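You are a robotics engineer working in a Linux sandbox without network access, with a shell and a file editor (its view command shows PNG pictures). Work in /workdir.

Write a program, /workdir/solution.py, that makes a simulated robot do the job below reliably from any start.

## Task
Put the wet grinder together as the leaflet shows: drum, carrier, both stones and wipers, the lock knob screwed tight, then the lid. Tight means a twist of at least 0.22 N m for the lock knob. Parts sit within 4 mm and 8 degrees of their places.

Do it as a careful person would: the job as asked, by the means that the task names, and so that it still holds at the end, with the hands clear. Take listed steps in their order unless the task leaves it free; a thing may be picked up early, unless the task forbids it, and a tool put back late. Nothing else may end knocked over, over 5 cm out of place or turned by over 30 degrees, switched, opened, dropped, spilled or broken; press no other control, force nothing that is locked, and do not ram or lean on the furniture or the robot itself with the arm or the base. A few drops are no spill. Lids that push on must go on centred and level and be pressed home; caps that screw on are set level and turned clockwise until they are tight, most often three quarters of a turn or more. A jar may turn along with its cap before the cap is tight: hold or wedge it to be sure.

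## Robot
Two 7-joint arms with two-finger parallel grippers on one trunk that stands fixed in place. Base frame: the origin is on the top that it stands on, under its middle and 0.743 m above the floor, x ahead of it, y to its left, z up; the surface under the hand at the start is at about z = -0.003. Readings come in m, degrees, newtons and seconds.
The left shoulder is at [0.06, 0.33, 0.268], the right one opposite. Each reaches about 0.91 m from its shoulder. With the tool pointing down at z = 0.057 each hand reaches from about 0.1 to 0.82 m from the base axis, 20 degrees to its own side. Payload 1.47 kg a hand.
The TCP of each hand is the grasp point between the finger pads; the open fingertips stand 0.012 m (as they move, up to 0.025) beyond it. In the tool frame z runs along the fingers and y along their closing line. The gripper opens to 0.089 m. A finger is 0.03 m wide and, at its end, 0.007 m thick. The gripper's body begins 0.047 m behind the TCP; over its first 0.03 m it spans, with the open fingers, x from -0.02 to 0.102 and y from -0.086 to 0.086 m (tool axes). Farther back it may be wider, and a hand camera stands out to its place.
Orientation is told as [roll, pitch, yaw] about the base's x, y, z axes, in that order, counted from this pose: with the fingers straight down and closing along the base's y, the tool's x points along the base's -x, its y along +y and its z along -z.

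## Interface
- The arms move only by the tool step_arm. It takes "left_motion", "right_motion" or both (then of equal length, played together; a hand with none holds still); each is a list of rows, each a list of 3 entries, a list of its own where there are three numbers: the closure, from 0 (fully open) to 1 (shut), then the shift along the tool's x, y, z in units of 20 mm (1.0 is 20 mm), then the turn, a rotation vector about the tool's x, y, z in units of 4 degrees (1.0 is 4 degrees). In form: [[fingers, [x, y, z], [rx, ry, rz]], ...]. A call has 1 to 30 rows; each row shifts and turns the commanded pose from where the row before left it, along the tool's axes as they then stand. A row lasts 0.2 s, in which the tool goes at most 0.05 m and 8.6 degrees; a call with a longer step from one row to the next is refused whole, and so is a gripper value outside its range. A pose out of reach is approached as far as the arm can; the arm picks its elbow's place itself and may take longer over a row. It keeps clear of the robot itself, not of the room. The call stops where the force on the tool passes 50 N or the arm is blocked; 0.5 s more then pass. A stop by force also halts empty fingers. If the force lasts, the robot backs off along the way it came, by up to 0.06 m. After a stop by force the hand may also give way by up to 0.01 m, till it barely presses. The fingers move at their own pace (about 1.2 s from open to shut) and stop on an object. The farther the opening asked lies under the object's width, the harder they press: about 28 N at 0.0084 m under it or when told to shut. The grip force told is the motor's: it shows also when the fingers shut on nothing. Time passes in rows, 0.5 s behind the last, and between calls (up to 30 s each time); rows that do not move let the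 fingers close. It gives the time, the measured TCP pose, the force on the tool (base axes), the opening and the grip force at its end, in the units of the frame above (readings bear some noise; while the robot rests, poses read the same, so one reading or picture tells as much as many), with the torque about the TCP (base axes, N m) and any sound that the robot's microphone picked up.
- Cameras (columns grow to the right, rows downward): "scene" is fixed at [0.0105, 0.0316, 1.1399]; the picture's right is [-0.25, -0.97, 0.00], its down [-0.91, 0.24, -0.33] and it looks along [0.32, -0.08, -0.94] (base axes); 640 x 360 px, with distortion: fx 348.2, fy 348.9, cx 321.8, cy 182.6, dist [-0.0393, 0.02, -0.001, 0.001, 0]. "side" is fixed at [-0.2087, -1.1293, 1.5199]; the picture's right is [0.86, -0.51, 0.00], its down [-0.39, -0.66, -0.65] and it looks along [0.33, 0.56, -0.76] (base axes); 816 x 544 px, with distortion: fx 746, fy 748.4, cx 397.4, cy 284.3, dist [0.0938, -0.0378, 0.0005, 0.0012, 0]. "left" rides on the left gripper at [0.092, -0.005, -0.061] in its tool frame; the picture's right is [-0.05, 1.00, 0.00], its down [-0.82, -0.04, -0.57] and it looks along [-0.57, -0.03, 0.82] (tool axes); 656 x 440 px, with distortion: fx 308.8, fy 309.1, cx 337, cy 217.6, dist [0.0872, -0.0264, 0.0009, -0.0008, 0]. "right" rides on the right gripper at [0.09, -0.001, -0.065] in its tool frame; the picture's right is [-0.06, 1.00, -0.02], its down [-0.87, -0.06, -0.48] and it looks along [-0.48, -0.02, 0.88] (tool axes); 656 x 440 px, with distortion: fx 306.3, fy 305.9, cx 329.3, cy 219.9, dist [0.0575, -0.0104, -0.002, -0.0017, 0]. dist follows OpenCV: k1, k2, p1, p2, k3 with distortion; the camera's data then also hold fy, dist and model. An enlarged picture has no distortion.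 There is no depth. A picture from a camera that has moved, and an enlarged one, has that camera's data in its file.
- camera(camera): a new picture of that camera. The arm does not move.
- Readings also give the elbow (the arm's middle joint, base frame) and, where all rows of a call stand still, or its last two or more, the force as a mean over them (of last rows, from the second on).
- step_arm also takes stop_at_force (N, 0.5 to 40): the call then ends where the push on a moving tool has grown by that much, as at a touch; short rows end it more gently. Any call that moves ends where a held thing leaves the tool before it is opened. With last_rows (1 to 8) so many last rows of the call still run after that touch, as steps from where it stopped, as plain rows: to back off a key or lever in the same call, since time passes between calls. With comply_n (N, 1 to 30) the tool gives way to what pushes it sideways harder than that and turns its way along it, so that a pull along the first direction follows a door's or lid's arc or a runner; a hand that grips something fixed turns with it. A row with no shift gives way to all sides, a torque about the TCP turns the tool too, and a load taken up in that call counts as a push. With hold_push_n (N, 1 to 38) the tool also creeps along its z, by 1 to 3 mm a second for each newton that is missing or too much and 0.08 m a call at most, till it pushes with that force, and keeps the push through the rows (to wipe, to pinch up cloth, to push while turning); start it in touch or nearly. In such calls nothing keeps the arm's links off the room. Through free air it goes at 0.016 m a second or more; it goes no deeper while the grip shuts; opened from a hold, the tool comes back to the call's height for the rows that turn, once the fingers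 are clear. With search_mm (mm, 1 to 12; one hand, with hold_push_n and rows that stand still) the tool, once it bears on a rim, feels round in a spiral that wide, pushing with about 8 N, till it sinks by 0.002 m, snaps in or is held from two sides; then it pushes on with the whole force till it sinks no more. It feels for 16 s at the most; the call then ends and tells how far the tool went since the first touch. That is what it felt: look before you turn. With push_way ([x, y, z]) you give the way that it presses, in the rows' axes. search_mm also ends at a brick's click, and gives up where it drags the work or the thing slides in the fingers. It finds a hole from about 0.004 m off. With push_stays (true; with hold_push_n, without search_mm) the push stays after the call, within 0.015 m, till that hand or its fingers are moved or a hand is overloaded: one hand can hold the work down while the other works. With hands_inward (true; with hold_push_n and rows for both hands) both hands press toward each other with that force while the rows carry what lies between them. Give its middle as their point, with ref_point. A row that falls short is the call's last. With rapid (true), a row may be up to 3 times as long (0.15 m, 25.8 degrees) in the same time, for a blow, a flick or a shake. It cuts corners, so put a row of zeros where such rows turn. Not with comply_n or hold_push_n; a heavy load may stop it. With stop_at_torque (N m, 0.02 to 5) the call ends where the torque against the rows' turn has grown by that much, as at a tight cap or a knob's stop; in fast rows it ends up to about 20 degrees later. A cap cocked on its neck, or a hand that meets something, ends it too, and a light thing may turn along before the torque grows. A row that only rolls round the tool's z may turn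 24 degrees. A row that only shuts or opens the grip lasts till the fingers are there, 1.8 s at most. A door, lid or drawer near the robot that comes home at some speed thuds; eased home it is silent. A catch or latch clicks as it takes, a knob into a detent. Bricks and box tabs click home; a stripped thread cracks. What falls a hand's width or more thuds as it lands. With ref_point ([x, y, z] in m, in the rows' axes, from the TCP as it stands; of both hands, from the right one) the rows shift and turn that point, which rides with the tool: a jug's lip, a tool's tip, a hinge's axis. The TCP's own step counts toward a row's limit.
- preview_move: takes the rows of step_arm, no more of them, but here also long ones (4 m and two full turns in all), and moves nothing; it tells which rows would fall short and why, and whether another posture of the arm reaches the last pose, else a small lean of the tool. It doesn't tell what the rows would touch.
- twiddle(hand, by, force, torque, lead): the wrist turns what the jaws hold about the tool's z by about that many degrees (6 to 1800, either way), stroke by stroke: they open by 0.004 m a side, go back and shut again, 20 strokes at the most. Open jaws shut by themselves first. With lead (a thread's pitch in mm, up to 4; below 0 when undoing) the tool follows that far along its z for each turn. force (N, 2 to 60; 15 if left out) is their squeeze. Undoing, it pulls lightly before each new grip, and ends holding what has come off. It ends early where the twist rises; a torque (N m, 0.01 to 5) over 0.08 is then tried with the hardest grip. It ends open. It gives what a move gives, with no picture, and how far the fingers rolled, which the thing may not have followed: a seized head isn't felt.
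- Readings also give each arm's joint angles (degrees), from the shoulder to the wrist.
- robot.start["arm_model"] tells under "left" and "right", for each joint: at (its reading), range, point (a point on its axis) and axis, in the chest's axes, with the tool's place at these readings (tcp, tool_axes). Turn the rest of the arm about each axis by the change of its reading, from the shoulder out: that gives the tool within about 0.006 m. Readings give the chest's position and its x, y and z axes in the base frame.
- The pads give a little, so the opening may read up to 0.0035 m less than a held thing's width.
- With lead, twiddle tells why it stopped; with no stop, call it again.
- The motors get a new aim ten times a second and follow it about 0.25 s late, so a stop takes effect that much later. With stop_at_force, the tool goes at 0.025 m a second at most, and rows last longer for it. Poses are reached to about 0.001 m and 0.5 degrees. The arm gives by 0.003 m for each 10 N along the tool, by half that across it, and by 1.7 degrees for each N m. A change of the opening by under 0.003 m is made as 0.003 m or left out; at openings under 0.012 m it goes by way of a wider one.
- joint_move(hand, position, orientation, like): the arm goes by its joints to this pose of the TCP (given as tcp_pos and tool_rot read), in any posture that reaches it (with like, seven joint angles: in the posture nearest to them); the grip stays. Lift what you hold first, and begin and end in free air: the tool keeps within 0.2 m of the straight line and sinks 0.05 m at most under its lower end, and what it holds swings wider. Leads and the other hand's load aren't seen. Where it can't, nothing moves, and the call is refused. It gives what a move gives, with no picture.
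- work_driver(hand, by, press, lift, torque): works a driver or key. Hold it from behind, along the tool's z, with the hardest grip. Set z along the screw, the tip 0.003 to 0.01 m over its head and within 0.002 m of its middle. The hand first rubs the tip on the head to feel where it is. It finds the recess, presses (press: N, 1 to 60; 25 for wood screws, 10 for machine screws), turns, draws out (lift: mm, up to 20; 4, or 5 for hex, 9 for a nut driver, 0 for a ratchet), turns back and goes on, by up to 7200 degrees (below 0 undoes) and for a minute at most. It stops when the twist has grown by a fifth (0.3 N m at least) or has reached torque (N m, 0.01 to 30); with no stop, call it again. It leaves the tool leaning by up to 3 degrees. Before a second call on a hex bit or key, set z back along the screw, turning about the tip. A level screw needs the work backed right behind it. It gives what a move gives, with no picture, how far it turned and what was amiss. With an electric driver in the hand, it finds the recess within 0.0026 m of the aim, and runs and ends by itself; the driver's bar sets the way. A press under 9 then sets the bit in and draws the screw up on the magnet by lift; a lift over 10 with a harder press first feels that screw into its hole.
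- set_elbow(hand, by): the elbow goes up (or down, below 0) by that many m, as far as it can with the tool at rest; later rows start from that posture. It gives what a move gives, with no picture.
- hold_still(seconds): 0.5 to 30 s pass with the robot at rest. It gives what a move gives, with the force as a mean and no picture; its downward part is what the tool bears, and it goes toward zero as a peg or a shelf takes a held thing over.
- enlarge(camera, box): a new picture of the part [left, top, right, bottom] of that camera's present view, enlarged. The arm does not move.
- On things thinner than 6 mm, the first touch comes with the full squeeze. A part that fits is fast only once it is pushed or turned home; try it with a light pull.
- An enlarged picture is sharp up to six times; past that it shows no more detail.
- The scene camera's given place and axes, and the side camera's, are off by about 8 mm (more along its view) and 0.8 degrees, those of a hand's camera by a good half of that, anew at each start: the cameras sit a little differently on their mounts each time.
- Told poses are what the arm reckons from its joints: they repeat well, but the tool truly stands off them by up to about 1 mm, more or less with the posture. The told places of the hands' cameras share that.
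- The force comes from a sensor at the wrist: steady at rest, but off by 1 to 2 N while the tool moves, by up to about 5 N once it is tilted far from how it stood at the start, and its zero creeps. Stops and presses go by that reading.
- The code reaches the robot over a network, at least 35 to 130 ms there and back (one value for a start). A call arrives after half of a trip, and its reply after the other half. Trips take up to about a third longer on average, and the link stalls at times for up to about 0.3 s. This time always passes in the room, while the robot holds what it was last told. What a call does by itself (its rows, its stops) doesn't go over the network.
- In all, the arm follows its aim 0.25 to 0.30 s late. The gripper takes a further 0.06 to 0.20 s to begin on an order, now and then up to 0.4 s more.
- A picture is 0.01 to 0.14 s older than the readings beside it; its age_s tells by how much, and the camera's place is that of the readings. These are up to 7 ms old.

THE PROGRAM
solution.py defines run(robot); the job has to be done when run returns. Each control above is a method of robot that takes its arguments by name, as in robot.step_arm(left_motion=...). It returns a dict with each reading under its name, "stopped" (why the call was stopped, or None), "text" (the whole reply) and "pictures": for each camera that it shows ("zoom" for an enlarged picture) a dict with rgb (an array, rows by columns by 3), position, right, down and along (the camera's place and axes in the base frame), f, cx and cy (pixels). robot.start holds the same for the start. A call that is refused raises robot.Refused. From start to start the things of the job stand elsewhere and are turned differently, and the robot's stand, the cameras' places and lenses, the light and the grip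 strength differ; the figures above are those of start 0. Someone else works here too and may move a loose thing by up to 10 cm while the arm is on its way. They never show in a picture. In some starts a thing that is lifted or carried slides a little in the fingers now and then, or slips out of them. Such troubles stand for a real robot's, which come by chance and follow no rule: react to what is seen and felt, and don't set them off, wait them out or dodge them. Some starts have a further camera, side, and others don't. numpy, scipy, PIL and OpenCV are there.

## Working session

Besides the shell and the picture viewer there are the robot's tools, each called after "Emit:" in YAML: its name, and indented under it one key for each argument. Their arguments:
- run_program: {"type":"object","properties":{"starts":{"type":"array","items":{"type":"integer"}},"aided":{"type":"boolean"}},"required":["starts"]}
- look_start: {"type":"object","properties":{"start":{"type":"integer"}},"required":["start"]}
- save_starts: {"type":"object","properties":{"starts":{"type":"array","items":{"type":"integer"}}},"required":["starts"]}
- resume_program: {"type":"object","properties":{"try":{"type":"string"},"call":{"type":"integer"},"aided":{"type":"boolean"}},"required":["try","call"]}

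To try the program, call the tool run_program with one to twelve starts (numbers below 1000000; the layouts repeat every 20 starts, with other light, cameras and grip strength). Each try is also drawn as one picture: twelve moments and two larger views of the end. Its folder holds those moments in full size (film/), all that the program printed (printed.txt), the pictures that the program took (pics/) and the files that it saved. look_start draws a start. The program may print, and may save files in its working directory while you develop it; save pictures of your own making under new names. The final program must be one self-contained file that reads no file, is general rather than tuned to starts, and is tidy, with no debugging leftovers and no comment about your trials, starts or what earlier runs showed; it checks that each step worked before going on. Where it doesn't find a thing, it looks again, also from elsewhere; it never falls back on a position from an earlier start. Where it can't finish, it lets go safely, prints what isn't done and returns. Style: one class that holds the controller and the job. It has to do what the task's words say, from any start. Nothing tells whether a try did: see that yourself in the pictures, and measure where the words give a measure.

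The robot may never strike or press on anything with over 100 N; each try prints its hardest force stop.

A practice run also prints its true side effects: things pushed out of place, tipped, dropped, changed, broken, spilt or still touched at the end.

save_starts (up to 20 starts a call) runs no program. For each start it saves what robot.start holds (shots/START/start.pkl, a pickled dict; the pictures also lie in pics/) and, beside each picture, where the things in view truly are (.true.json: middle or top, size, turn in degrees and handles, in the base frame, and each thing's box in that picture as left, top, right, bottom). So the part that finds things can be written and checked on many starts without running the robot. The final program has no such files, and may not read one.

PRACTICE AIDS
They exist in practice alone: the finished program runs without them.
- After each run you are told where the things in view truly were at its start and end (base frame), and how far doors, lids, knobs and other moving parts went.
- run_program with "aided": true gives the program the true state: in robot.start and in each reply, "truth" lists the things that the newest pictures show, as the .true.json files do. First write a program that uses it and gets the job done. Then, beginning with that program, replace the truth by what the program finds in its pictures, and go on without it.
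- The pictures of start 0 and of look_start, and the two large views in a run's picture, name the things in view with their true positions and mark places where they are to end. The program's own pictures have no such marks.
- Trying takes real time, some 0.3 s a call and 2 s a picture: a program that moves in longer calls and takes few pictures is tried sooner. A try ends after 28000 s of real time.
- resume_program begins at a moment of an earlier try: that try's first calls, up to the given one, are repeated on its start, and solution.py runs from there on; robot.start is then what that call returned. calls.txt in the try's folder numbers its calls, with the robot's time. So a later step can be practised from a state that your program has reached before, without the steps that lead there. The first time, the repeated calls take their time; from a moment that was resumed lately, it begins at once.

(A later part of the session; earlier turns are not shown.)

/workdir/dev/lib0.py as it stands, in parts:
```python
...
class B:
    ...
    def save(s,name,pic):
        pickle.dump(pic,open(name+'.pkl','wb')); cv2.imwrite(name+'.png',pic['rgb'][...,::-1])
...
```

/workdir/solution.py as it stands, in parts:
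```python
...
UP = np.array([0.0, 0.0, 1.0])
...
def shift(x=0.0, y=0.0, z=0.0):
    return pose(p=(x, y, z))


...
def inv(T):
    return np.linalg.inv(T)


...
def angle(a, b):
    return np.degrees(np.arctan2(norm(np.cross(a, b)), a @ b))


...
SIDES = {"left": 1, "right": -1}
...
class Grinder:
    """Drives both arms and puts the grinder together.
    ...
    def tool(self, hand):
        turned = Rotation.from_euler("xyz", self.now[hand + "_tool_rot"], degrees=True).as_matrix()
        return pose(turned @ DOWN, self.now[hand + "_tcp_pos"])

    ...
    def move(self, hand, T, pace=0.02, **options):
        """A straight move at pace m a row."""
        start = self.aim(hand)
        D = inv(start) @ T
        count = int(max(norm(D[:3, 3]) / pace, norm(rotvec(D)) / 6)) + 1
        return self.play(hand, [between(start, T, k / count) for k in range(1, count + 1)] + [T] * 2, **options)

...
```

View /workdir/runs/052_start505/film.png

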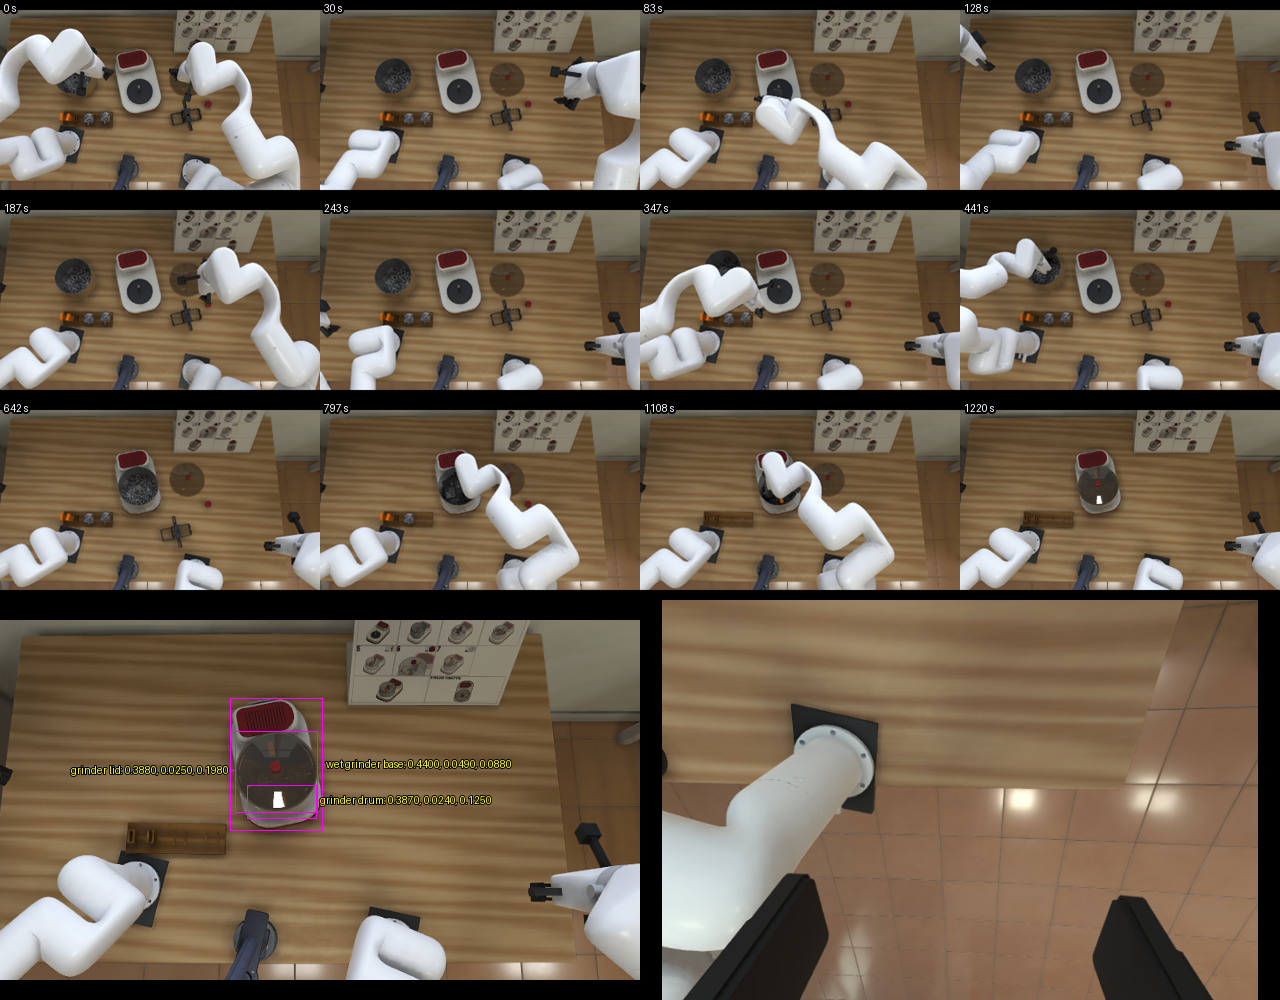

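Emit:
run_program:
  starts: [512,513,514,515,516,517,518,519,607,612,617,618]

```text
start 512: the program ran to its end; ended at 1045 s after 402 calls; force stops 0; side effects: none; picture: runs/053_start512/film.png
truly, at the start (base frame, m): wet grinder base middle [0.364, -0.136, 0.094], turned -80.0 degrees; grinder drum middle [0.391, 0.154, 0.052], turned -93.0 degrees; roller carrier middle [0.252, -0.433, 0.037], turned -84.0 degrees; roller stone middle [0.097, 0.085, 0.031], turned -179.0 degrees; roller stone middle [0.112, -0.008, 0.031], turned 6.0 degrees; batter wiper middle [0.099, 0.232, 0.052], turned 100.0 degrees; batter wiper middle [0.099, 0.162, 0.052], turned 94.0 degrees; grinder lid middle [0.464, -0.475, 0.017], turned -76.0 degrees; lock knob middle [0.326, -0.574, 0.003], turned -85.0 degrees; wet grinder leaflet middle [0.704, -0.435, 0.124], turned -83.0 degrees
truly, at the end (base frame, m): wet grinder base middle [0.364, -0.136, 0.094], turned -80.0 degrees; grinder drum middle [0.3, -0.147, 0.136], turned -86.0 degrees; roller carrier middle [0.3, -0.146, 0.137], turned -80.0 degrees; batter wiper middle [0.233, -0.158, 0.14], turned 100.0 degrees; batter wiper middle [0.366, -0.134, 0.14], turned -79.0 degrees; grinder lid middle [0.3, -0.146, 0.217], turned -67.0 degrees; lock knob middle [0.299, -0.147, 0.196], turned -124.0 degrees
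The grinder is assembled.

start 513: the program ran to its end; ended at 896 s after 338 calls; force stops 0; side effects: none; picture: runs/053_start513/film.png
truly, at the start (base frame, m): wet grinder base middle [0.387, -0.196, 0.089], turned -98.0 degrees; grinder drum middle [0.441, 0.078, 0.049], turned -91.0 degrees; roller carrier middle [0.367, -0.452, 0.035], turned -77.0 degrees; roller stone middle [0.24, 0.075, 0.028], turned -159.0 degrees; roller stone middle [0.261, -0.014, 0.028], turned -159.0 degrees; batter wiper middle [0.179, 0.203, 0.049], turned 110.0 degrees; batter wiper middle [0.203, 0.14, 0.049], turned 111.0 degrees; grinder lid middle [0.554, -0.51, 0.016], turned -91.0 degrees; lock knob middle [0.28, -0.601, 0.003], turned -68.0 degrees; roller holder middle [0.225, 0.082, 0.011], turned -69.0 degrees
truly, at the end (base frame, m): wet grinder base middle [0.387, -0.196, 0.089], turned -98.0 degrees; grinder drum middle [0.325, -0.187, 0.129], turned -98.0 degrees; roller carrier middle [0.324, -0.187, 0.13], turned -99.0 degrees; roller stone middle [0.316, -0.236, 0.108], turned -99.0 degrees; roller stone middle [0.331, -0.138, 0.108], turned -99.0 degrees; batter wiper middle [0.261, -0.176, 0.133], turned -99.0 degrees; batter wiper middle [0.388, -0.197, 0.133], turned -99.0 degrees; grinder lid middle [0.325, -0.186, 0.207], turned -158.0 degrees; lock knob middle [0.324, -0.187, 0.187], turned -69.0 degrees
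The grinder is assembled.

start 514: the program ran to its end; ended at 841 s after 337 calls; force stops 0; side effects: none; picture: runs/053_start514/film.png
truly, at the start (base frame, m): wet grinder base middle [0.394, 0.084, 0.083], turned -79.0 degrees; grinder drum middle [0.475, 0.372, 0.047], turned -103.0 degrees; roller carrier middle [0.269, -0.183, 0.034], turned -76.0 degrees; roller stone middle [0.294, 0.358, 0.028], turned -166.0 degrees; roller stone middle [0.313, 0.279, 0.028], turned -170.0 degrees; batter wiper middle [0.267, 0.47, 0.046], turned 104.0 degrees; batter wiper middle [0.278, 0.423, 0.046], turned 104.0 degrees; grinder lid middle [0.481, -0.183, 0.016], turned -70.0 degrees; lock knob middle [0.418, -0.35, 0.004], turned -94.0 degrees; roller holder middle [0.291, 0.369, 0.012], turned -76.0 degrees; wet grinder leaflet middle [0.732, -0.19, 0.133], turned -80.0 degrees
truly, at the end (base frame, m): wet grinder base middle [0.394, 0.084, 0.083], turned -79.0 degrees; grinder drum middle [0.338, 0.072, 0.119], turned -90.0 degrees; roller carrier middle [0.337, 0.073, 0.12], turned -78.0 degrees; roller stone middle [0.328, 0.116, 0.1], turned 102.0 degrees; roller stone middle [0.346, 0.031, 0.1], turned 102.0 degrees; batter wiper middle [0.28, 0.061, 0.122], turned 102.0 degrees; batter wiper middle [0.395, 0.086, 0.122], turned 102.0 degrees; grinder lid middle [0.338, 0.072, 0.189], turned -87.0 degrees; lock knob middle [0.337, 0.073, 0.172], turned 160.0 degrees; roller holder middle [0.291, 0.369, 0.012], turned -76.0 degrees
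The grinder is assembled.

start 515: the program ran to its end; ended at 880 s after 334 calls; force stops 0; side effects: none; picture: runs/053_start515/film.png
truly, at the start (base frame, m): wet grinder base middle [0.456, -0.056, 0.082], turned -123.0 degrees; grinder drum middle [0.565, 0.253, 0.045], turned -111.0 degrees; roller carrier middle [0.29, -0.277, 0.032], turned -105.0 degrees; roller stone middle [0.363, 0.273, 0.026], turned 172.0 degrees; roller stone middle [0.367, 0.189, 0.026], turned -180.0 degrees; batter wiper middle [0.363, 0.406, 0.045], turned 104.0 degrees; batter wiper middle [0.356, 0.355, 0.045], turned 95.0 degrees; grinder lid middle [0.461, -0.415, 0.014], turned -92.0 degrees; lock knob middle [0.251, -0.392, 0.002], turned -95.0 degrees; roller holder middle [0.363, 0.285, 0.01], turned -93.0 degrees; wet grinder leaflet middle [0.71, -0.42, 0.132], turned -95.0 degrees
truly, at the end (base frame, m): wet grinder base middle [0.456, -0.056, 0.082], turned -123.0 degrees; grinder drum middle [0.407, -0.024, 0.119], turned -86.0 degrees; roller carrier middle [0.407, -0.023, 0.12], turned -123.0 degrees; roller stone middle [0.381, -0.061, 0.1], turned 57.0 degrees; roller stone middle [0.43, 0.013, 0.1], turned 57.0 degrees; batter wiper middle [0.457, -0.056, 0.123], turned 56.0 degrees; batter wiper middle [0.358, 0.01, 0.123], turned 57.0 degrees; grinder lid middle [0.407, -0.023, 0.191], turned -64.0 degrees; lock knob middle [0.407, -0.024, 0.173], turned 102.0 degrees
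The grinder is assembled.

start 516: the program ran to its end; ended at 870 s after 335 calls; force stops 0; side effects: none; picture: runs/053_start516/film.png
truly, at the start (base frame, m): wet grinder base middle [0.428, 0.042, 0.085], turned -87.0 degrees; grinder drum middle [0.557, 0.284, 0.048], turned -106.0 degrees; roller carrier middle [0.305, -0.201, 0.035], turned -84.0 degrees; roller stone middle [0.262, 0.331, 0.029], turned -162.0 degrees; roller stone middle [0.286, 0.251, 0.029], turned -149.0 degrees; batter wiper middle [0.187, 0.443, 0.048], turned 108.0 degrees; batter wiper middle [0.194, 0.402, 0.048], turned 103.0 degrees; grinder lid middle [0.487, -0.255, 0.017], turned -69.0 degrees; lock knob middle [0.307, -0.354, 0.005], turned -84.0 degrees; roller holder middle [0.245, 0.336, 0.013], turned -64.0 degrees; wet grinder leaflet middle [0.719, -0.195, 0.119], turned -87.0 degrees
truly, at the end (base frame, m): wet grinder base middle [0.428, 0.042, 0.085], turned -87.0 degrees; grinder drum middle [0.371, 0.039, 0.122], turned -105.0 degrees; roller carrier middle [0.37, 0.039, 0.123], turned -88.0 degrees; roller stone middle [0.369, 0.081, 0.103], turned 92.0 degrees; roller stone middle [0.373, -0.006, 0.103], turned 93.0 degrees; batter wiper middle [0.311, 0.036, 0.125], turned 93.0 degrees; batter wiper middle [0.43, 0.041, 0.125], turned 92.0 degrees; grinder lid middle [0.372, 0.039, 0.194], turned 55.0 degrees; lock knob middle [0.37, 0.039, 0.176], turned -136.0 degrees; roller holder middle [0.245, 0.335, 0.013], turned -64.0 degrees
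The grinder is assembled.

start 517: the program ran to its end; ended at 2246 s after 1017 calls; force stops 0; side effects: none; picture: runs/053_start517/film.png
truly, at the start (base frame, m): wet grinder base middle [0.466, 0.095, 0.092], turned -114.0 degrees; grinder drum middle [0.566, 0.344, 0.052], turned -109.0 degrees; roller carrier middle [0.191, -0.121, 0.038], turned -101.0 degrees; roller stone middle [0.361, 0.431, 0.031], turned 165.0 degrees; roller stone middle [0.338, 0.344, 0.031], turned 165.0 degrees; batter wiper middle [0.394, 0.554, 0.052], turned 75.0 degrees; batter wiper middle [0.385, 0.519, 0.052], turned 69.0 degrees; grinder lid middle [0.419, -0.206, 0.019], turned -108.0 degrees; lock knob middle [0.129, -0.231, 0.006], turned -97.0 degrees; roller holder middle [0.364, 0.443, 0.014], turned -105.0 degrees
truly, at the end (base frame, m): wet grinder base middle [0.466, 0.095, 0.092], turned -114.0 degrees; grinder drum middle [0.408, 0.12, 0.132], turned -106.0 degrees; roller carrier middle [0.409, 0.12, 0.133], turned 66.0 degrees; roller stone middle [0.427, 0.164, 0.111], turned -114.0 degrees; roller stone middle [0.388, 0.075, 0.111], turned 66.0 degrees; batter wiper middle [0.468, 0.094, 0.136], turned 66.0 degrees; batter wiper middle [0.351, 0.147, 0.136], turned 66.0 degrees; grinder lid middle [0.409, 0.121, 0.21], turned -105.0 degrees; lock knob middle [0.409, 0.121, 0.19], turned -42.0 degrees; roller holder middle [0.364, 0.443, 0.014], turned -105.0 degrees
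Trying again: the drum creeps in the fingers
Trying again: the drum creeps in the fingers
Trying again: the drum is out of reach for two hands
Trying again: the drum creeps in the fingers
Trying again: the drum is out of reach for two hands
Trying again: the drum creeps in the fingers
Trying again: the drum is out of reach for two hands
Trying again: the drum slipped out of the fingers
The grinder is assembled.

start 518: the program ran to its end; ended at 990 s after 359 calls; force stops 0; side effects: none; picture: runs/053_start518/film.png
truly, at the start (base frame, m): wet grinder base middle [0.345, 0.106, 0.091], turned -105.0 degrees; grinder drum middle [0.517, 0.29, 0.052], turned -98.0 degrees; roller carrier middle [0.22, -0.13, 0.037], turned -111.0 degrees; roller stone middle [0.299, 0.424, 0.03], turned 172.0 degrees; roller stone middle [0.287, 0.335, 0.031], turned -12.0 degrees; batter wiper middle [0.316, 0.551, 0.051], turned 82.0 degrees; batter wiper middle [0.307, 0.512, 0.051], turned 82.0 degrees; grinder lid middle [0.384, -0.268, 0.018], turned -114.0 degrees; lock knob middle [0.098, -0.209, 0.005], turned -142.0 degrees; roller holder middle [0.301, 0.437, 0.013], turned -98.0 degrees; wet grinder leaflet middle [0.605, -0.296, 0.122], turned -105.0 degrees
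truly, at the end (base frame, m): wet grinder base middle [0.345, 0.106, 0.091], turned -105.0 degrees; grinder drum middle [0.284, 0.122, 0.132], turned -113.0 degrees; roller carrier middle [0.284, 0.124, 0.133], turned 75.0 degrees; roller stone middle [0.297, 0.172, 0.111], turned 75.0 degrees; roller stone middle [0.271, 0.078, 0.111], turned -105.0 degrees; batter wiper middle [0.222, 0.141, 0.135], turned 75.0 degrees; batter wiper middle [0.346, 0.107, 0.135], turned 75.0 degrees; grinder lid middle [0.284, 0.123, 0.209], turned -68.0 degrees; lock knob middle [0.284, 0.123, 0.19], turned -52.0 degrees; roller holder middle [0.301, 0.437, 0.013], turned -98.0 degrees
The grinder is assembled.

start 519: the program ran to its end; ended at 1186 s after 469 calls; force stops 0; side effects: none; picture: runs/053_start519/film.png
truly, at the start (base frame, m): wet grinder base middle [0.417, -0.237, 0.088], turned -88.0 degrees; grinder drum middle [0.445, -0.013, 0.052], turned -83.0 degrees; roller carrier middle [0.182, -0.492, 0.039], turned -117.0 degrees; roller stone middle [0.141, -0.081, 0.033], turned -21.0 degrees; roller stone middle [0.11, -0.157, 0.033], turned 158.0 degrees; batter wiper middle [0.184, 0.026, 0.052], turned 68.0 degrees; batter wiper middle [0.166, -0.019, 0.052], turned -114.0 degrees; grinder lid middle [0.401, -0.609, 0.022], turned -125.0 degrees; lock knob middle [0.217, -0.598, 0.01], turned -116.0 degrees; roller holder middle [0.145, -0.071, 0.017], turned -112.0 degrees
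truly, at the end (base frame, m): wet grinder base middle [0.417, -0.237, 0.088], turned -88.0 degrees; grinder drum middle [0.36, -0.238, 0.125], turned -51.0 degrees; roller carrier middle [0.361, -0.239, 0.125], turned -88.0 degrees; roller stone middle [0.363, -0.285, 0.106], turned 93.0 degrees; roller stone middle [0.359, -0.193, 0.106], turned 92.0 degrees; batter wiper middle [0.419, -0.236, 0.128], turned -87.0 degrees; batter wiper middle [0.303, -0.242, 0.128], turned 94.0 degrees; grinder lid middle [0.36, -0.238, 0.195], turned -152.0 degrees; lock knob middle [0.36, -0.239, 0.177], turned 45.0 degrees
Trying again: the drum is no longer where it was
Trying again: the knob cannot be fitted as it is held
The grinder is assembled.

start 607: the program ran to its end; ended at 1764 s after 676 calls; force stops 0; side effects: none; picture: runs/053_start607/film.png
truly, at the start (base frame, m): wet grinder base middle [0.424, -0.251, 0.093], turned -92.0 degrees; grinder drum middle [0.425, 0.011, 0.052], turned -101.0 degrees; roller carrier middle [0.39, -0.489, 0.038], turned -61.0 degrees; roller stone middle [0.178, 0.037, 0.031], turned -169.0 degrees; roller stone middle [0.195, -0.053, 0.032], turned -172.0 degrees; batter wiper middle [0.141, 0.14, 0.052], turned 103.0 degrees; batter wiper middle [0.164, 0.11, 0.052], turned -82.0 degrees; grinder lid middle [0.582, -0.545, 0.019], turned -82.0 degrees; lock knob middle [0.386, -0.665, 0.005], turned -73.0 degrees; roller holder middle [0.176, 0.049, 0.013], turned -79.0 degrees
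truly, at the end (base frame, m): wet grinder base middle [0.424, -0.251, 0.093], turned -92.0 degrees; grinder drum middle [0.361, -0.249, 0.133], turned -99.0 degrees; roller carrier middle [0.361, -0.25, 0.134], turned 90.0 degrees; roller stone middle [0.361, -0.299, 0.112], turned -90.0 degrees; roller stone middle [0.362, -0.202, 0.112], turned -90.0 degrees; batter wiper middle [0.427, -0.25, 0.137], turned -90.0 degrees; batter wiper middle [0.296, -0.249, 0.137], turned -90.0 degrees; grinder lid middle [0.361, -0.249, 0.211], turned 67.0 degrees; lock knob middle [0.361, -0.249, 0.192], turned -41.0 degrees
Trying again: the drum slipped out of the fingers
Trying again: the drum slipped out of the fingers
Trying again: two hands did not get the drum onto the shaft
Trying again: the drum slipped out of the fingers
The grinder is assembled.

start 612: the program ran to its end; ended at 1078 s after 441 calls; force stops 0; side effects: none; picture: runs/053_start612/film.png
truly, at the start (base frame, m): wet grinder base middle [0.364, -0.136, 0.094], turned -80.0 degrees; grinder drum middle [0.391, 0.154, 0.052], turned -93.0 degrees; roller carrier middle [0.252, -0.433, 0.037], turned -84.0 degrees; roller stone middle [0.097, 0.085, 0.031], turned -179.0 degrees; roller stone middle [0.112, -0.008, 0.031], turned 6.0 degrees; batter wiper middle [0.099, 0.232, 0.052], turned 100.0 degrees; batter wiper middle [0.099, 0.162, 0.052], turned 94.0 degrees; grinder lid middle [0.464, -0.475, 0.017], turned -76.0 degrees; lock knob middle [0.326, -0.574, 0.003], turned -85.0 degrees; wet grinder leaflet middle [0.704, -0.435, 0.124], turned -83.0 degrees; roller holder middle [0.104, 0.098, 0.012], turned -86.0 degrees
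truly, at the end (base frame, m): wet grinder base middle [0.364, -0.136, 0.094], turned -80.0 degrees; grinder drum middle [0.3, -0.146, 0.136], turned -86.0 degrees; roller carrier middle [0.3, -0.146, 0.137], turned -79.0 degrees; roller stone middle [0.31, -0.197, 0.114], turned -79.0 degrees; roller stone middle [0.29, -0.097, 0.114], turned 100.0 degrees; batter wiper middle [0.234, -0.159, 0.14], turned -79.0 degrees; batter wiper middle [0.365, -0.133, 0.14], turned -79.0 degrees; grinder lid middle [0.3, -0.145, 0.217], turned -67.0 degrees; lock knob middle [0.299, -0.147, 0.196], turned 175.0 degrees
Trying again: the drum is no longer where it was
The grinder is assembled.

start 617: the program ran to its end; ended at 901 s after 356 calls; force stops 0; side effects: none; picture: runs/053_start617/film.png
truly, at the start (base frame, m): wet grinder base middle [0.466, 0.095, 0.092], turned -114.0 degrees; grinder drum middle [0.566, 0.344, 0.052], turned -109.0 degrees; roller carrier middle [0.191, -0.121, 0.038], turned -101.0 degrees; roller stone middle [0.361, 0.431, 0.031], turned 165.0 degrees; roller stone middle [0.338, 0.344, 0.031], turned 165.0 degrees; batter wiper middle [0.394, 0.554, 0.052], turned 75.0 degrees; batter wiper middle [0.385, 0.519, 0.052], turned 69.0 degrees; grinder lid middle [0.419, -0.206, 0.019], turned -108.0 degrees; lock knob middle [0.129, -0.231, 0.006], turned -97.0 degrees; roller holder middle [0.364, 0.443, 0.014], turned -105.0 degrees; wet grinder leaflet middle [0.617, -0.321, 0.123], turned -103.0 degrees
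truly, at the end (base frame, m): wet grinder base middle [0.466, 0.095, 0.092], turned -114.0 degrees; grinder drum middle [0.41, 0.121, 0.132], turned -102.0 degrees; roller carrier middle [0.409, 0.121, 0.133], turned 66.0 degrees; roller stone middle [0.429, 0.167, 0.111], turned -114.0 degrees; roller stone middle [0.389, 0.077, 0.111], turned 66.0 degrees; batter wiper middle [0.467, 0.095, 0.136], turned 66.0 degrees; batter wiper middle [0.35, 0.147, 0.136], turned 66.0 degrees; grinder lid middle [0.41, 0.121, 0.21], turned -71.0 degrees; lock knob middle [0.409, 0.121, 0.19], turned -72.0 degrees; roller holder middle [0.364, 0.443, 0.014], turned -105.0 degrees
The grinder is assembled.

start 618: the program ran to its end; ended at 902 s after 364 calls; force stops 0; side effects: none; picture: runs/053_start618/film.png
truly, at the start (base frame, m): wet grinder base middle [0.345, 0.106, 0.091], turned -105.0 degrees; grinder drum middle [0.517, 0.29, 0.052], turned -98.0 degrees; roller carrier middle [0.22, -0.13, 0.037], turned -111.0 degrees; roller stone middle [0.299, 0.425, 0.03], turned 172.0 degrees; roller stone middle [0.287, 0.335, 0.031], turned -12.0 degrees; batter wiper middle [0.316, 0.551, 0.051], turned 82.0 degrees; batter wiper middle [0.307, 0.512, 0.051], turned 82.0 degrees; grinder lid middle [0.384, -0.268, 0.018], turned -114.0 degrees; lock knob middle [0.098, -0.209, 0.005], turned -142.0 degrees; wet grinder leaflet middle [0.605, -0.295, 0.122], turned -105.0 degrees
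truly, at the end (base frame, m): wet grinder base middle [0.345, 0.106, 0.091], turned -105.0 degrees; grinder drum middle [0.285, 0.122, 0.132], turned -112.0 degrees; roller carrier middle [0.284, 0.123, 0.133], turned 75.0 degrees; roller stone middle [0.297, 0.171, 0.111], turned 75.0 degrees; roller stone middle [0.271, 0.078, 0.111], turned -105.0 degrees; batter wiper middle [0.222, 0.14, 0.135], turned 74.0 degrees; batter wiper middle [0.346, 0.106, 0.135], turned 75.0 degrees; grinder lid middle [0.285, 0.122, 0.209], turned -38.0 degrees; lock knob middle [0.284, 0.123, 0.19], turned -116.0 degrees; roller holder middle [0.301, 0.437, 0.013], turned -98.0 degrees
The grinder is assembled.
```

```bash
cd /workdir; ls runs/053_start512/pics | tail -30; echo; cat runs/053_start607/calls.txt | sed -n 110,470p | awk '{printf "%s:%s:%s ", $1,$2,substr($4,1,4); for(i=5;i<=NF;i++) printf "%s ", $i; } END{print ""}' | cut -c1-9000
```

```text
372_zoom.json
372_zoom.png
378_zoom.json
378_zoom.png
382_zoom.json
382_zoom.png
383_zoom.json
383_zoom.png
392_zoom.json
392_zoom.png
399_zoom.json
399_zoom.png
405_zoom.json
405_zoom.png
409_zoom.json
409_zoom.png
410_zoom.json
410_zoom.png
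422_zoom.json
422_zoom.png
427_zoom.json
427_zoom.png
433_zoom.json
433_zoom.png
437_zoom.json
437_zoom.png
438_zoom.json
438_zoom.png
447_zoom.json
447_zoom.png

110:264.1:enla 111:264.2:prev 112:270.9:step 113:272.1:step 114:272.3:enla 115:280.7:step 116:282.6:step 117:282.7:prev 118:282.9:prev 119:284.5:step 120:291.2:step 121:293.2:step 122:293.3:enla 123:294.9:step 124:299.1:step 125:300.4:step 126:301.8:step 127:303.0:step 128:304.7:step 129:305.9:step 130:307.1:step 131:309.4:step 132:310.8:step 133:312.1:step 134:313.3:step 135:314.6:step 136:315.7:step 137:315.9:enla 138:319.1:step 139:321.4:step 140:323.6:step 141:324.9:step 142:331.5:step 143:333.8:step 144:333.9:prev 145:339.0:step 146:339.1:enla 147:339.2:prev 148:345.9:step 149:347.2:step 150:347.3:enla 151:347.8:prev 152:349.5:step 153:349.6:enla 154:349.7:prev 155:356.4:step 156:358.8:step 157:359.0:enla 158:359.5:prev 159:366.1:step 160:367.2:step 161:367.3:enla 162:367.4:prev 163:374.1:step 164:374.9:step 165:375.1:enla 166:381.5:step 167:381.6:prev 168:388.2:step 169:390.1:step 170:390.2:enla 171:390.3:prev 172:397.0:step 173:397.1:enla 174:397.6:prev 175:404.3:step 176:408.9:step 177:409.0:enla 178:409.2:prev 179:415.7:step 180:415.8:enla 181:416.2:prev 182:421.8:step 183:422.0:enla 184:422.1:prev 185:427.6:step 186:427.7:enla 187:429.0:prev 188:434.2:step 189:434.4:enla 190:434.5:prev 191:441.1:step 192:442.0:step 193:442.1:enla 194:449.0:step 195:451.2:step 196:451.4:prev 197:458.0:step 198:459.1:step 199:459.2:enla 200:459.3:prev 201:466.0:step 202:467.2:step 203:467.4:enla 204:474.8:step 205:474.9:prev 206:475.1:prev 207:476.7:step 208:483.4:step 209:486.0:step 210:486.1:enla 211:487.5:step 212:491.5:step 213:492.8:step 214:494.2:step 215:495.4:step 216:497.1:step 217:498.5:step 218:499.8:step 219:502.0:step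 220:503.4:step 221:504.7:step 222:506.0:step 223:507.4:step 224:508.6:step 225:508.7:enla 226:512.1:step 227:514.4:step 228:516.6:step 229:517.9:step 230:518.0:prev 231:524.7:step 232:525.7:step 233:527.8:step 234:527.9:enla 235:528.0:prev 236:534.7:step 237:536.1:step 238:536.2:enla 239:536.5:prev 240:543.0:step 241:543.1:enla 242:543.2:prev 243:549.9:step 244:550.0:enla 245:551.2:prev 246:557.8:step 247:559.0:step 248:559.2:enla 249:559.3:prev 250:565.4:step 251:565.5:enla 252:565.9:prev 253:572.6:step 254:576.6:step 255:576.7:enla 256:576.8:prev 257:582.5:step 258:582.6:enla 259:589.7:step 260:591.0:step 261:591.1:prev 262:597.7:step 263:597.8:enla 264:598.0:prev 265:604.6:step 266:604.8:enla 267:605.3:prev 268:609.3:step 269:609.5:enla 270:609.6:prev 271:616.2:step 272:618.3:step 273:618.4:enla 274:619.0:prev 275:622.6:step 276:622.8:enla 277:622.9:prev 278:629.5:step 279:632.0:step 280:632.1:enla 281:632.7:prev 282:639.2:step 283:639.3:enla 284:645.9:step 285:647.0:step 286:647.1:prev 287:653.7:step 288:655.2:step 289:655.5:enla 290:656.6:prev 291:658.4:step 292:665.1:step 293:667.5:step 294:669.4:step 295:675.8:step 296:675.9:enla 297:677.3:step 298:678.5:step 299:682.8:step 300:684.2:step 301:685.2:step 302:687.1:step 303:688.4:step 304:690.4:step 305:691.7:step 306:694.3:step 307:700.8:step 308:700.9:prev 309:705.4:step 310:707.2:step 311:707.4:enla 312:707.5:prev 313:713.4:step 314:713.5:enla 315:714.0:prev 316:716.7:step 317:716.8:enla 318:716.9:prev 319:723.6:step 320:726.0:step 321:726.1:enla 322:726.6:prev 323:730.5:step 324:730.6:enla 325:730.8:prev 326:737.4:step 327:738.2:step 328:738.4:enla 329:744.0:step 330:744.1:prev 331:749.8:step 332:751.6:step 333:751.7:enla 334:751.9:prev 335:757.5:step 336:757.7:enla 337:758.2:prev 338:764.9:step 339:768.5:step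 340:768.7:enla 341:768.8:prev 342:775.2:step 343:775.4:enla 344:775.7:prev 345:781.4:step 346:781.5:enla 347:781.6:prev 348:788.3:step 349:788.4:enla 350:789.7:prev 351:796.1:step 352:796.2:enla 353:796.4:prev 354:802.5:step 355:802.6:enla 356:809.5:step 357:810.7:step 358:810.8:prev 359:817.5:step 360:818.5:step 361:818.7:enla 362:818.8:prev 363:824.9:step 364:827.3:step 365:829.1:set_ 366:830.6:join 367:833.1:step 368:833.2:enla 369:841.2:step 370:842.4:step 371:842.6:prev 372:842.7:prev 373:844.6:step 374:851.2:step 375:853.3:step 376:853.4:enla 377:854.8:step 378:856.0:step 379:860.3:step 380:861.5:step 381:863.0:step 382:864.2:step 383:865.8:step 384:867.3:step 385:868.5:step 386:870.5:step 387:872.0:step 388:873.2:step 389:875.5:step 390:876.9:step 391:878.0:step 392:878.1:enla 393:881.5:step 394:883.8:step 395:886.0:step 396:887.3:step 397:887.4:prev 398:894.0:step 399:895.3:step 400:897.3:step 401:897.5:enla 402:897.6:prev 403:904.2:step 404:905.7:step 405:905.8:enla 406:906.1:prev 407:912.5:step 408:912.7:enla 409:912.8:prev 410:918.9:step 411:919.0:enla 412:920.1:prev 413:925.6:step 414:925.7:enla 415:925.9:prev 416:932.3:step 417:932.4:enla 418:932.8:prev 419:939.3:step 420:939.5:enla 421:939.6:prev 422:945.6:step 423:945.8:enla 424:950.9:step 425:951.0:prev 426:957.2:step 427:957.3:enla 428:957.5:prev 429:963.9:step 430:964.0:enla 431:964.6:prev 432:971.0:step 433:971.2:enla 434:971.3:prev 435:977.9:step 436:978.8:step 437:978.9:enla 438:979.5:prev 439:986.1:step 440:989.8:step 441:990.0:enla 442:990.1:prev 443:996.8:step 444:999.2:step 445:999.3:enla 446:1004.1:step 447:1004.2:prev 448:1010.9:step 449:1012.1:step 450:1012.2:enla 451:1018.9:step 452:1020.1:step 453:1020.2:prev 454:1026.9:step 455:1028.1:step 456:1028.2:enla 457:1029.3:prev 458:1030.9:step 459:1037.6:step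 460:1038.8:step 461:1045.5:step 462:1046.3:step 463:1048.2:step 464:1054.4:step 465:1054.5:enla 466:1055.9:step 467:1057.1:step 468:1061.4:step 469:1062.8:step 470:1063.8:step 
```

View /workdir/runs/053_start607/film.png

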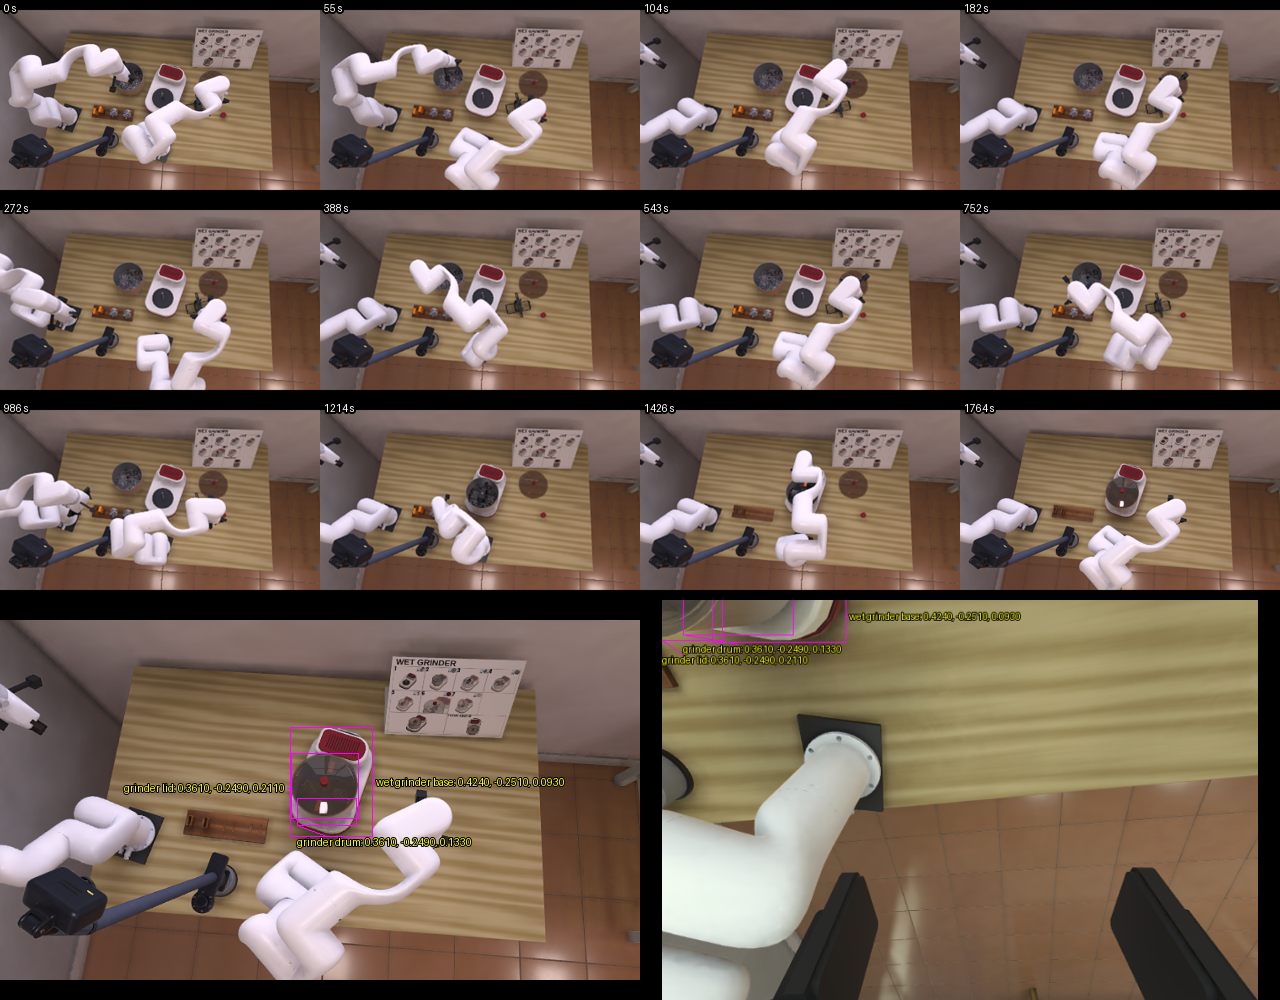

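```bash
cd /workdir; cp dev/final_v3.py solution.py; cat >> solution.py <<'EOF'


def run(robot):
    g = Grinder.__new__(Grinder)
    g.robot, g.now = robot, dict(robot.start)
    print(robot.start["text"][:1200])
    g.closure = {h: 1.0 for h in SIDES}
    g.asked = {h: g.tool(h) for h in SIDES}
    g.helper = inv(g.tool("left")) @ g.tool("right")
    for h in SIDES: print(h, np.round(g.tool(h), 3).tolist(), "lean", angle(g.tool(h)[:3, 2], -UP))
    print("STOP", g.move("left", shift(z=0.215) @ g.tool("left"), 0.008))
    print(g.now["text"][:1500])
EOF
python - <<'EOF'
import glob,json
from PIL import Image
fs=sorted(glob.glob('/workdir/runs/053_start512/pics/*_zoom.png'))
print([f[-12:-9] for f in fs[-22:]])
ims=[Image.open(f).convert('RGB').resize((410,275)) for f in fs[-14:-2]]
M=Image.new('RGB',(410*3,275*4))
for k,i in enumerate(ims): M.paste(i,(410*(k%3),275*(k//3)))
M.save('/workdir/dev/m512.png')
EOF
```

```text
['315', '327', '335', '342', '347', '348', '359', '372', '378', '382', '383', '392', '399', '405', '409', '410', '422', '427', '433', '437', '438', '447']
```

Emit:
resume_program:
  try: "053_start607"
  call: 301

```text
start 607: the program ran to its end; ended at 687 s after 1 calls; force stops 0; side effects: wg drum is still touched; picture: runs/054_start607/film.png
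truly, at the start (base frame, m): wet grinder base middle [0.424, -0.251, 0.093], turned -92.0 degrees; grinder drum middle [0.425, 0.011, 0.052], turned -101.0 degrees; roller carrier middle [0.39, -0.489, 0.038], turned -61.0 degrees; roller stone middle [0.178, 0.037, 0.031], turned -169.0 degrees; roller stone middle [0.195, -0.053, 0.032], turned -172.0 degrees; batter wiper middle [0.141, 0.14, 0.052], turned 103.0 degrees; batter wiper middle [0.164, 0.11, 0.052], turned -82.0 degrees; grinder lid middle [0.582, -0.545, 0.019], turned -82.0 degrees; lock knob middle [0.386, -0.665, 0.005], turned -73.0 degrees; roller holder middle [0.176, 0.049, 0.013], turned -79.0 degrees
truly, at the end (base frame, m): wet grinder base middle [0.424, -0.251, 0.093], turned -92.0 degrees; grinder drum middle [0.424, 0.025, 0.077], turned -99.0 degrees; roller carrier middle [0.39, -0.489, 0.038], turned -61.0 degrees; roller stone middle [0.178, 0.037, 0.031], turned -169.0 degrees; roller stone middle [0.195, -0.053, 0.032], turned -172.0 degrees; batter wiper middle [0.141, 0.14, 0.052], turned 103.0 degrees; batter wiper middle [0.164, 0.11, 0.052], turned -82.0 degrees; grinder lid middle [0.582, -0.545, 0.019], turned -82.0 degrees; lock knob middle [0.386, -0.665, 0.005], turned -73.0 degrees; roller holder middle [0.176, 0.049, 0.013], turned -79.0 degrees
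time: 685.2
left_tcp_pos: [0.4245, 0.1069, 0.1027]
left_tool_rot: [0.1, -0.1, -179.7]
left_contact_force: [-1.5, 0.2, 0.8]
left_moment: [0.03, -0.19, 0.12]
left_finger_gap: 0.0036
left_gripper_force: 20.4
left_joint angles: [76.8, 4.6, -45.4, 135.8, 5.2, 41.2, 27.8]
left_elbow: [0.11, 0.28, 0.557]
right_tcp_pos: [0.4246, -0.0876, 0.1034]
right_tool_rot: [0.0, -0.2, -179.8]
right_contact_force: [-0.2, -0.5, -0.1]
right_moment: [-0.12, -0.05, 0.16]
right_finger_gap: 0.0036
right_gripper_force: 19.8
right_joint angles: [85.7, 8.2, -52.4, 133.3, 9.7, 42.3, 26.2]
right_elbow: [0.1069, -0.2601, 0.554]
left joints allow a turn about the tool's z of: [200.0, -180.0]
right joints allow a turn about the tool's z of: [180.0, -200.0]
chest position: [-0.0, 0.0001, 0.268]
chest axes: [[1.0, 0.0, 0.0], [0.0, 1.0, 0.0], [0.0, 0.0, 1.0]]
left [[1.0, 0.005, -0.002, 0.424], [0.005, -1.0, -0.002, 0.107], [-0.002, 0.002, -1.0, 0.103], [0.0, 0.0, 0.0, 1.0]] lean 0.14142132033778315
right [[1.0, 0.003, -0.003, 0.425], [0.003, -1.0, -0.0, -0.088], [-0.003, 0.0, -1.0, 0.103], [0.0, 0.0, 0.0, 1.0]] lean 0.20000000000000004
STOP stopped in row 7 (right hand): the held thing left the tool; the commanded pose is now the measured one
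time: 687.2
left_tcp_pos: [0.4243, 0.1074, 0.1551]
left_tool_rot: [0.0, -0.3, -179.9]
left_contact_force: [-0.7, 0.0, -9.2]
left_moment: [0.64, -0.13, 0.0]
left_finger_gap: 0.0108
left_gripper_force: 22.3
left_joint angles: [76.3, -3.4, -44.5, 132.4, -2.9, 50.3, 33.7]
left_elbow: [0.1002, 0.32, 0.5629]
right_tcp_pos: [0.425, -0.0866, 0.1555]
right_tool_rot: [0.0, 0.0, 180.0]
right_contact_force: [-0.7, 1.0, 0.0]
right_moment: [-0.14, -0.1, 0.01]
right_finger_gap: 0.0
right_gripper_force: 16.5
right_joint angles: [86.7, -1.0, -52.9, 130.3, -1.0, 50.3, 34.5]
right_elbow: [0.103, -0.306, 0.562]
left joints allow a turn about the tool's z of: [210.0, -140.0]
right joints allow a turn about the tool's z of: [140.0, -210.0]
chest position: [-0.0, 0.0001, 0.268]
chest axes: [[1.0, 0.0, -0.0001], [0.0, 1.0, 0.0], [0.0001, 0.0, 1.0]]
stopped in row 7 (right hand): the held thing left the tool; the commanded pose is now the measured one
```

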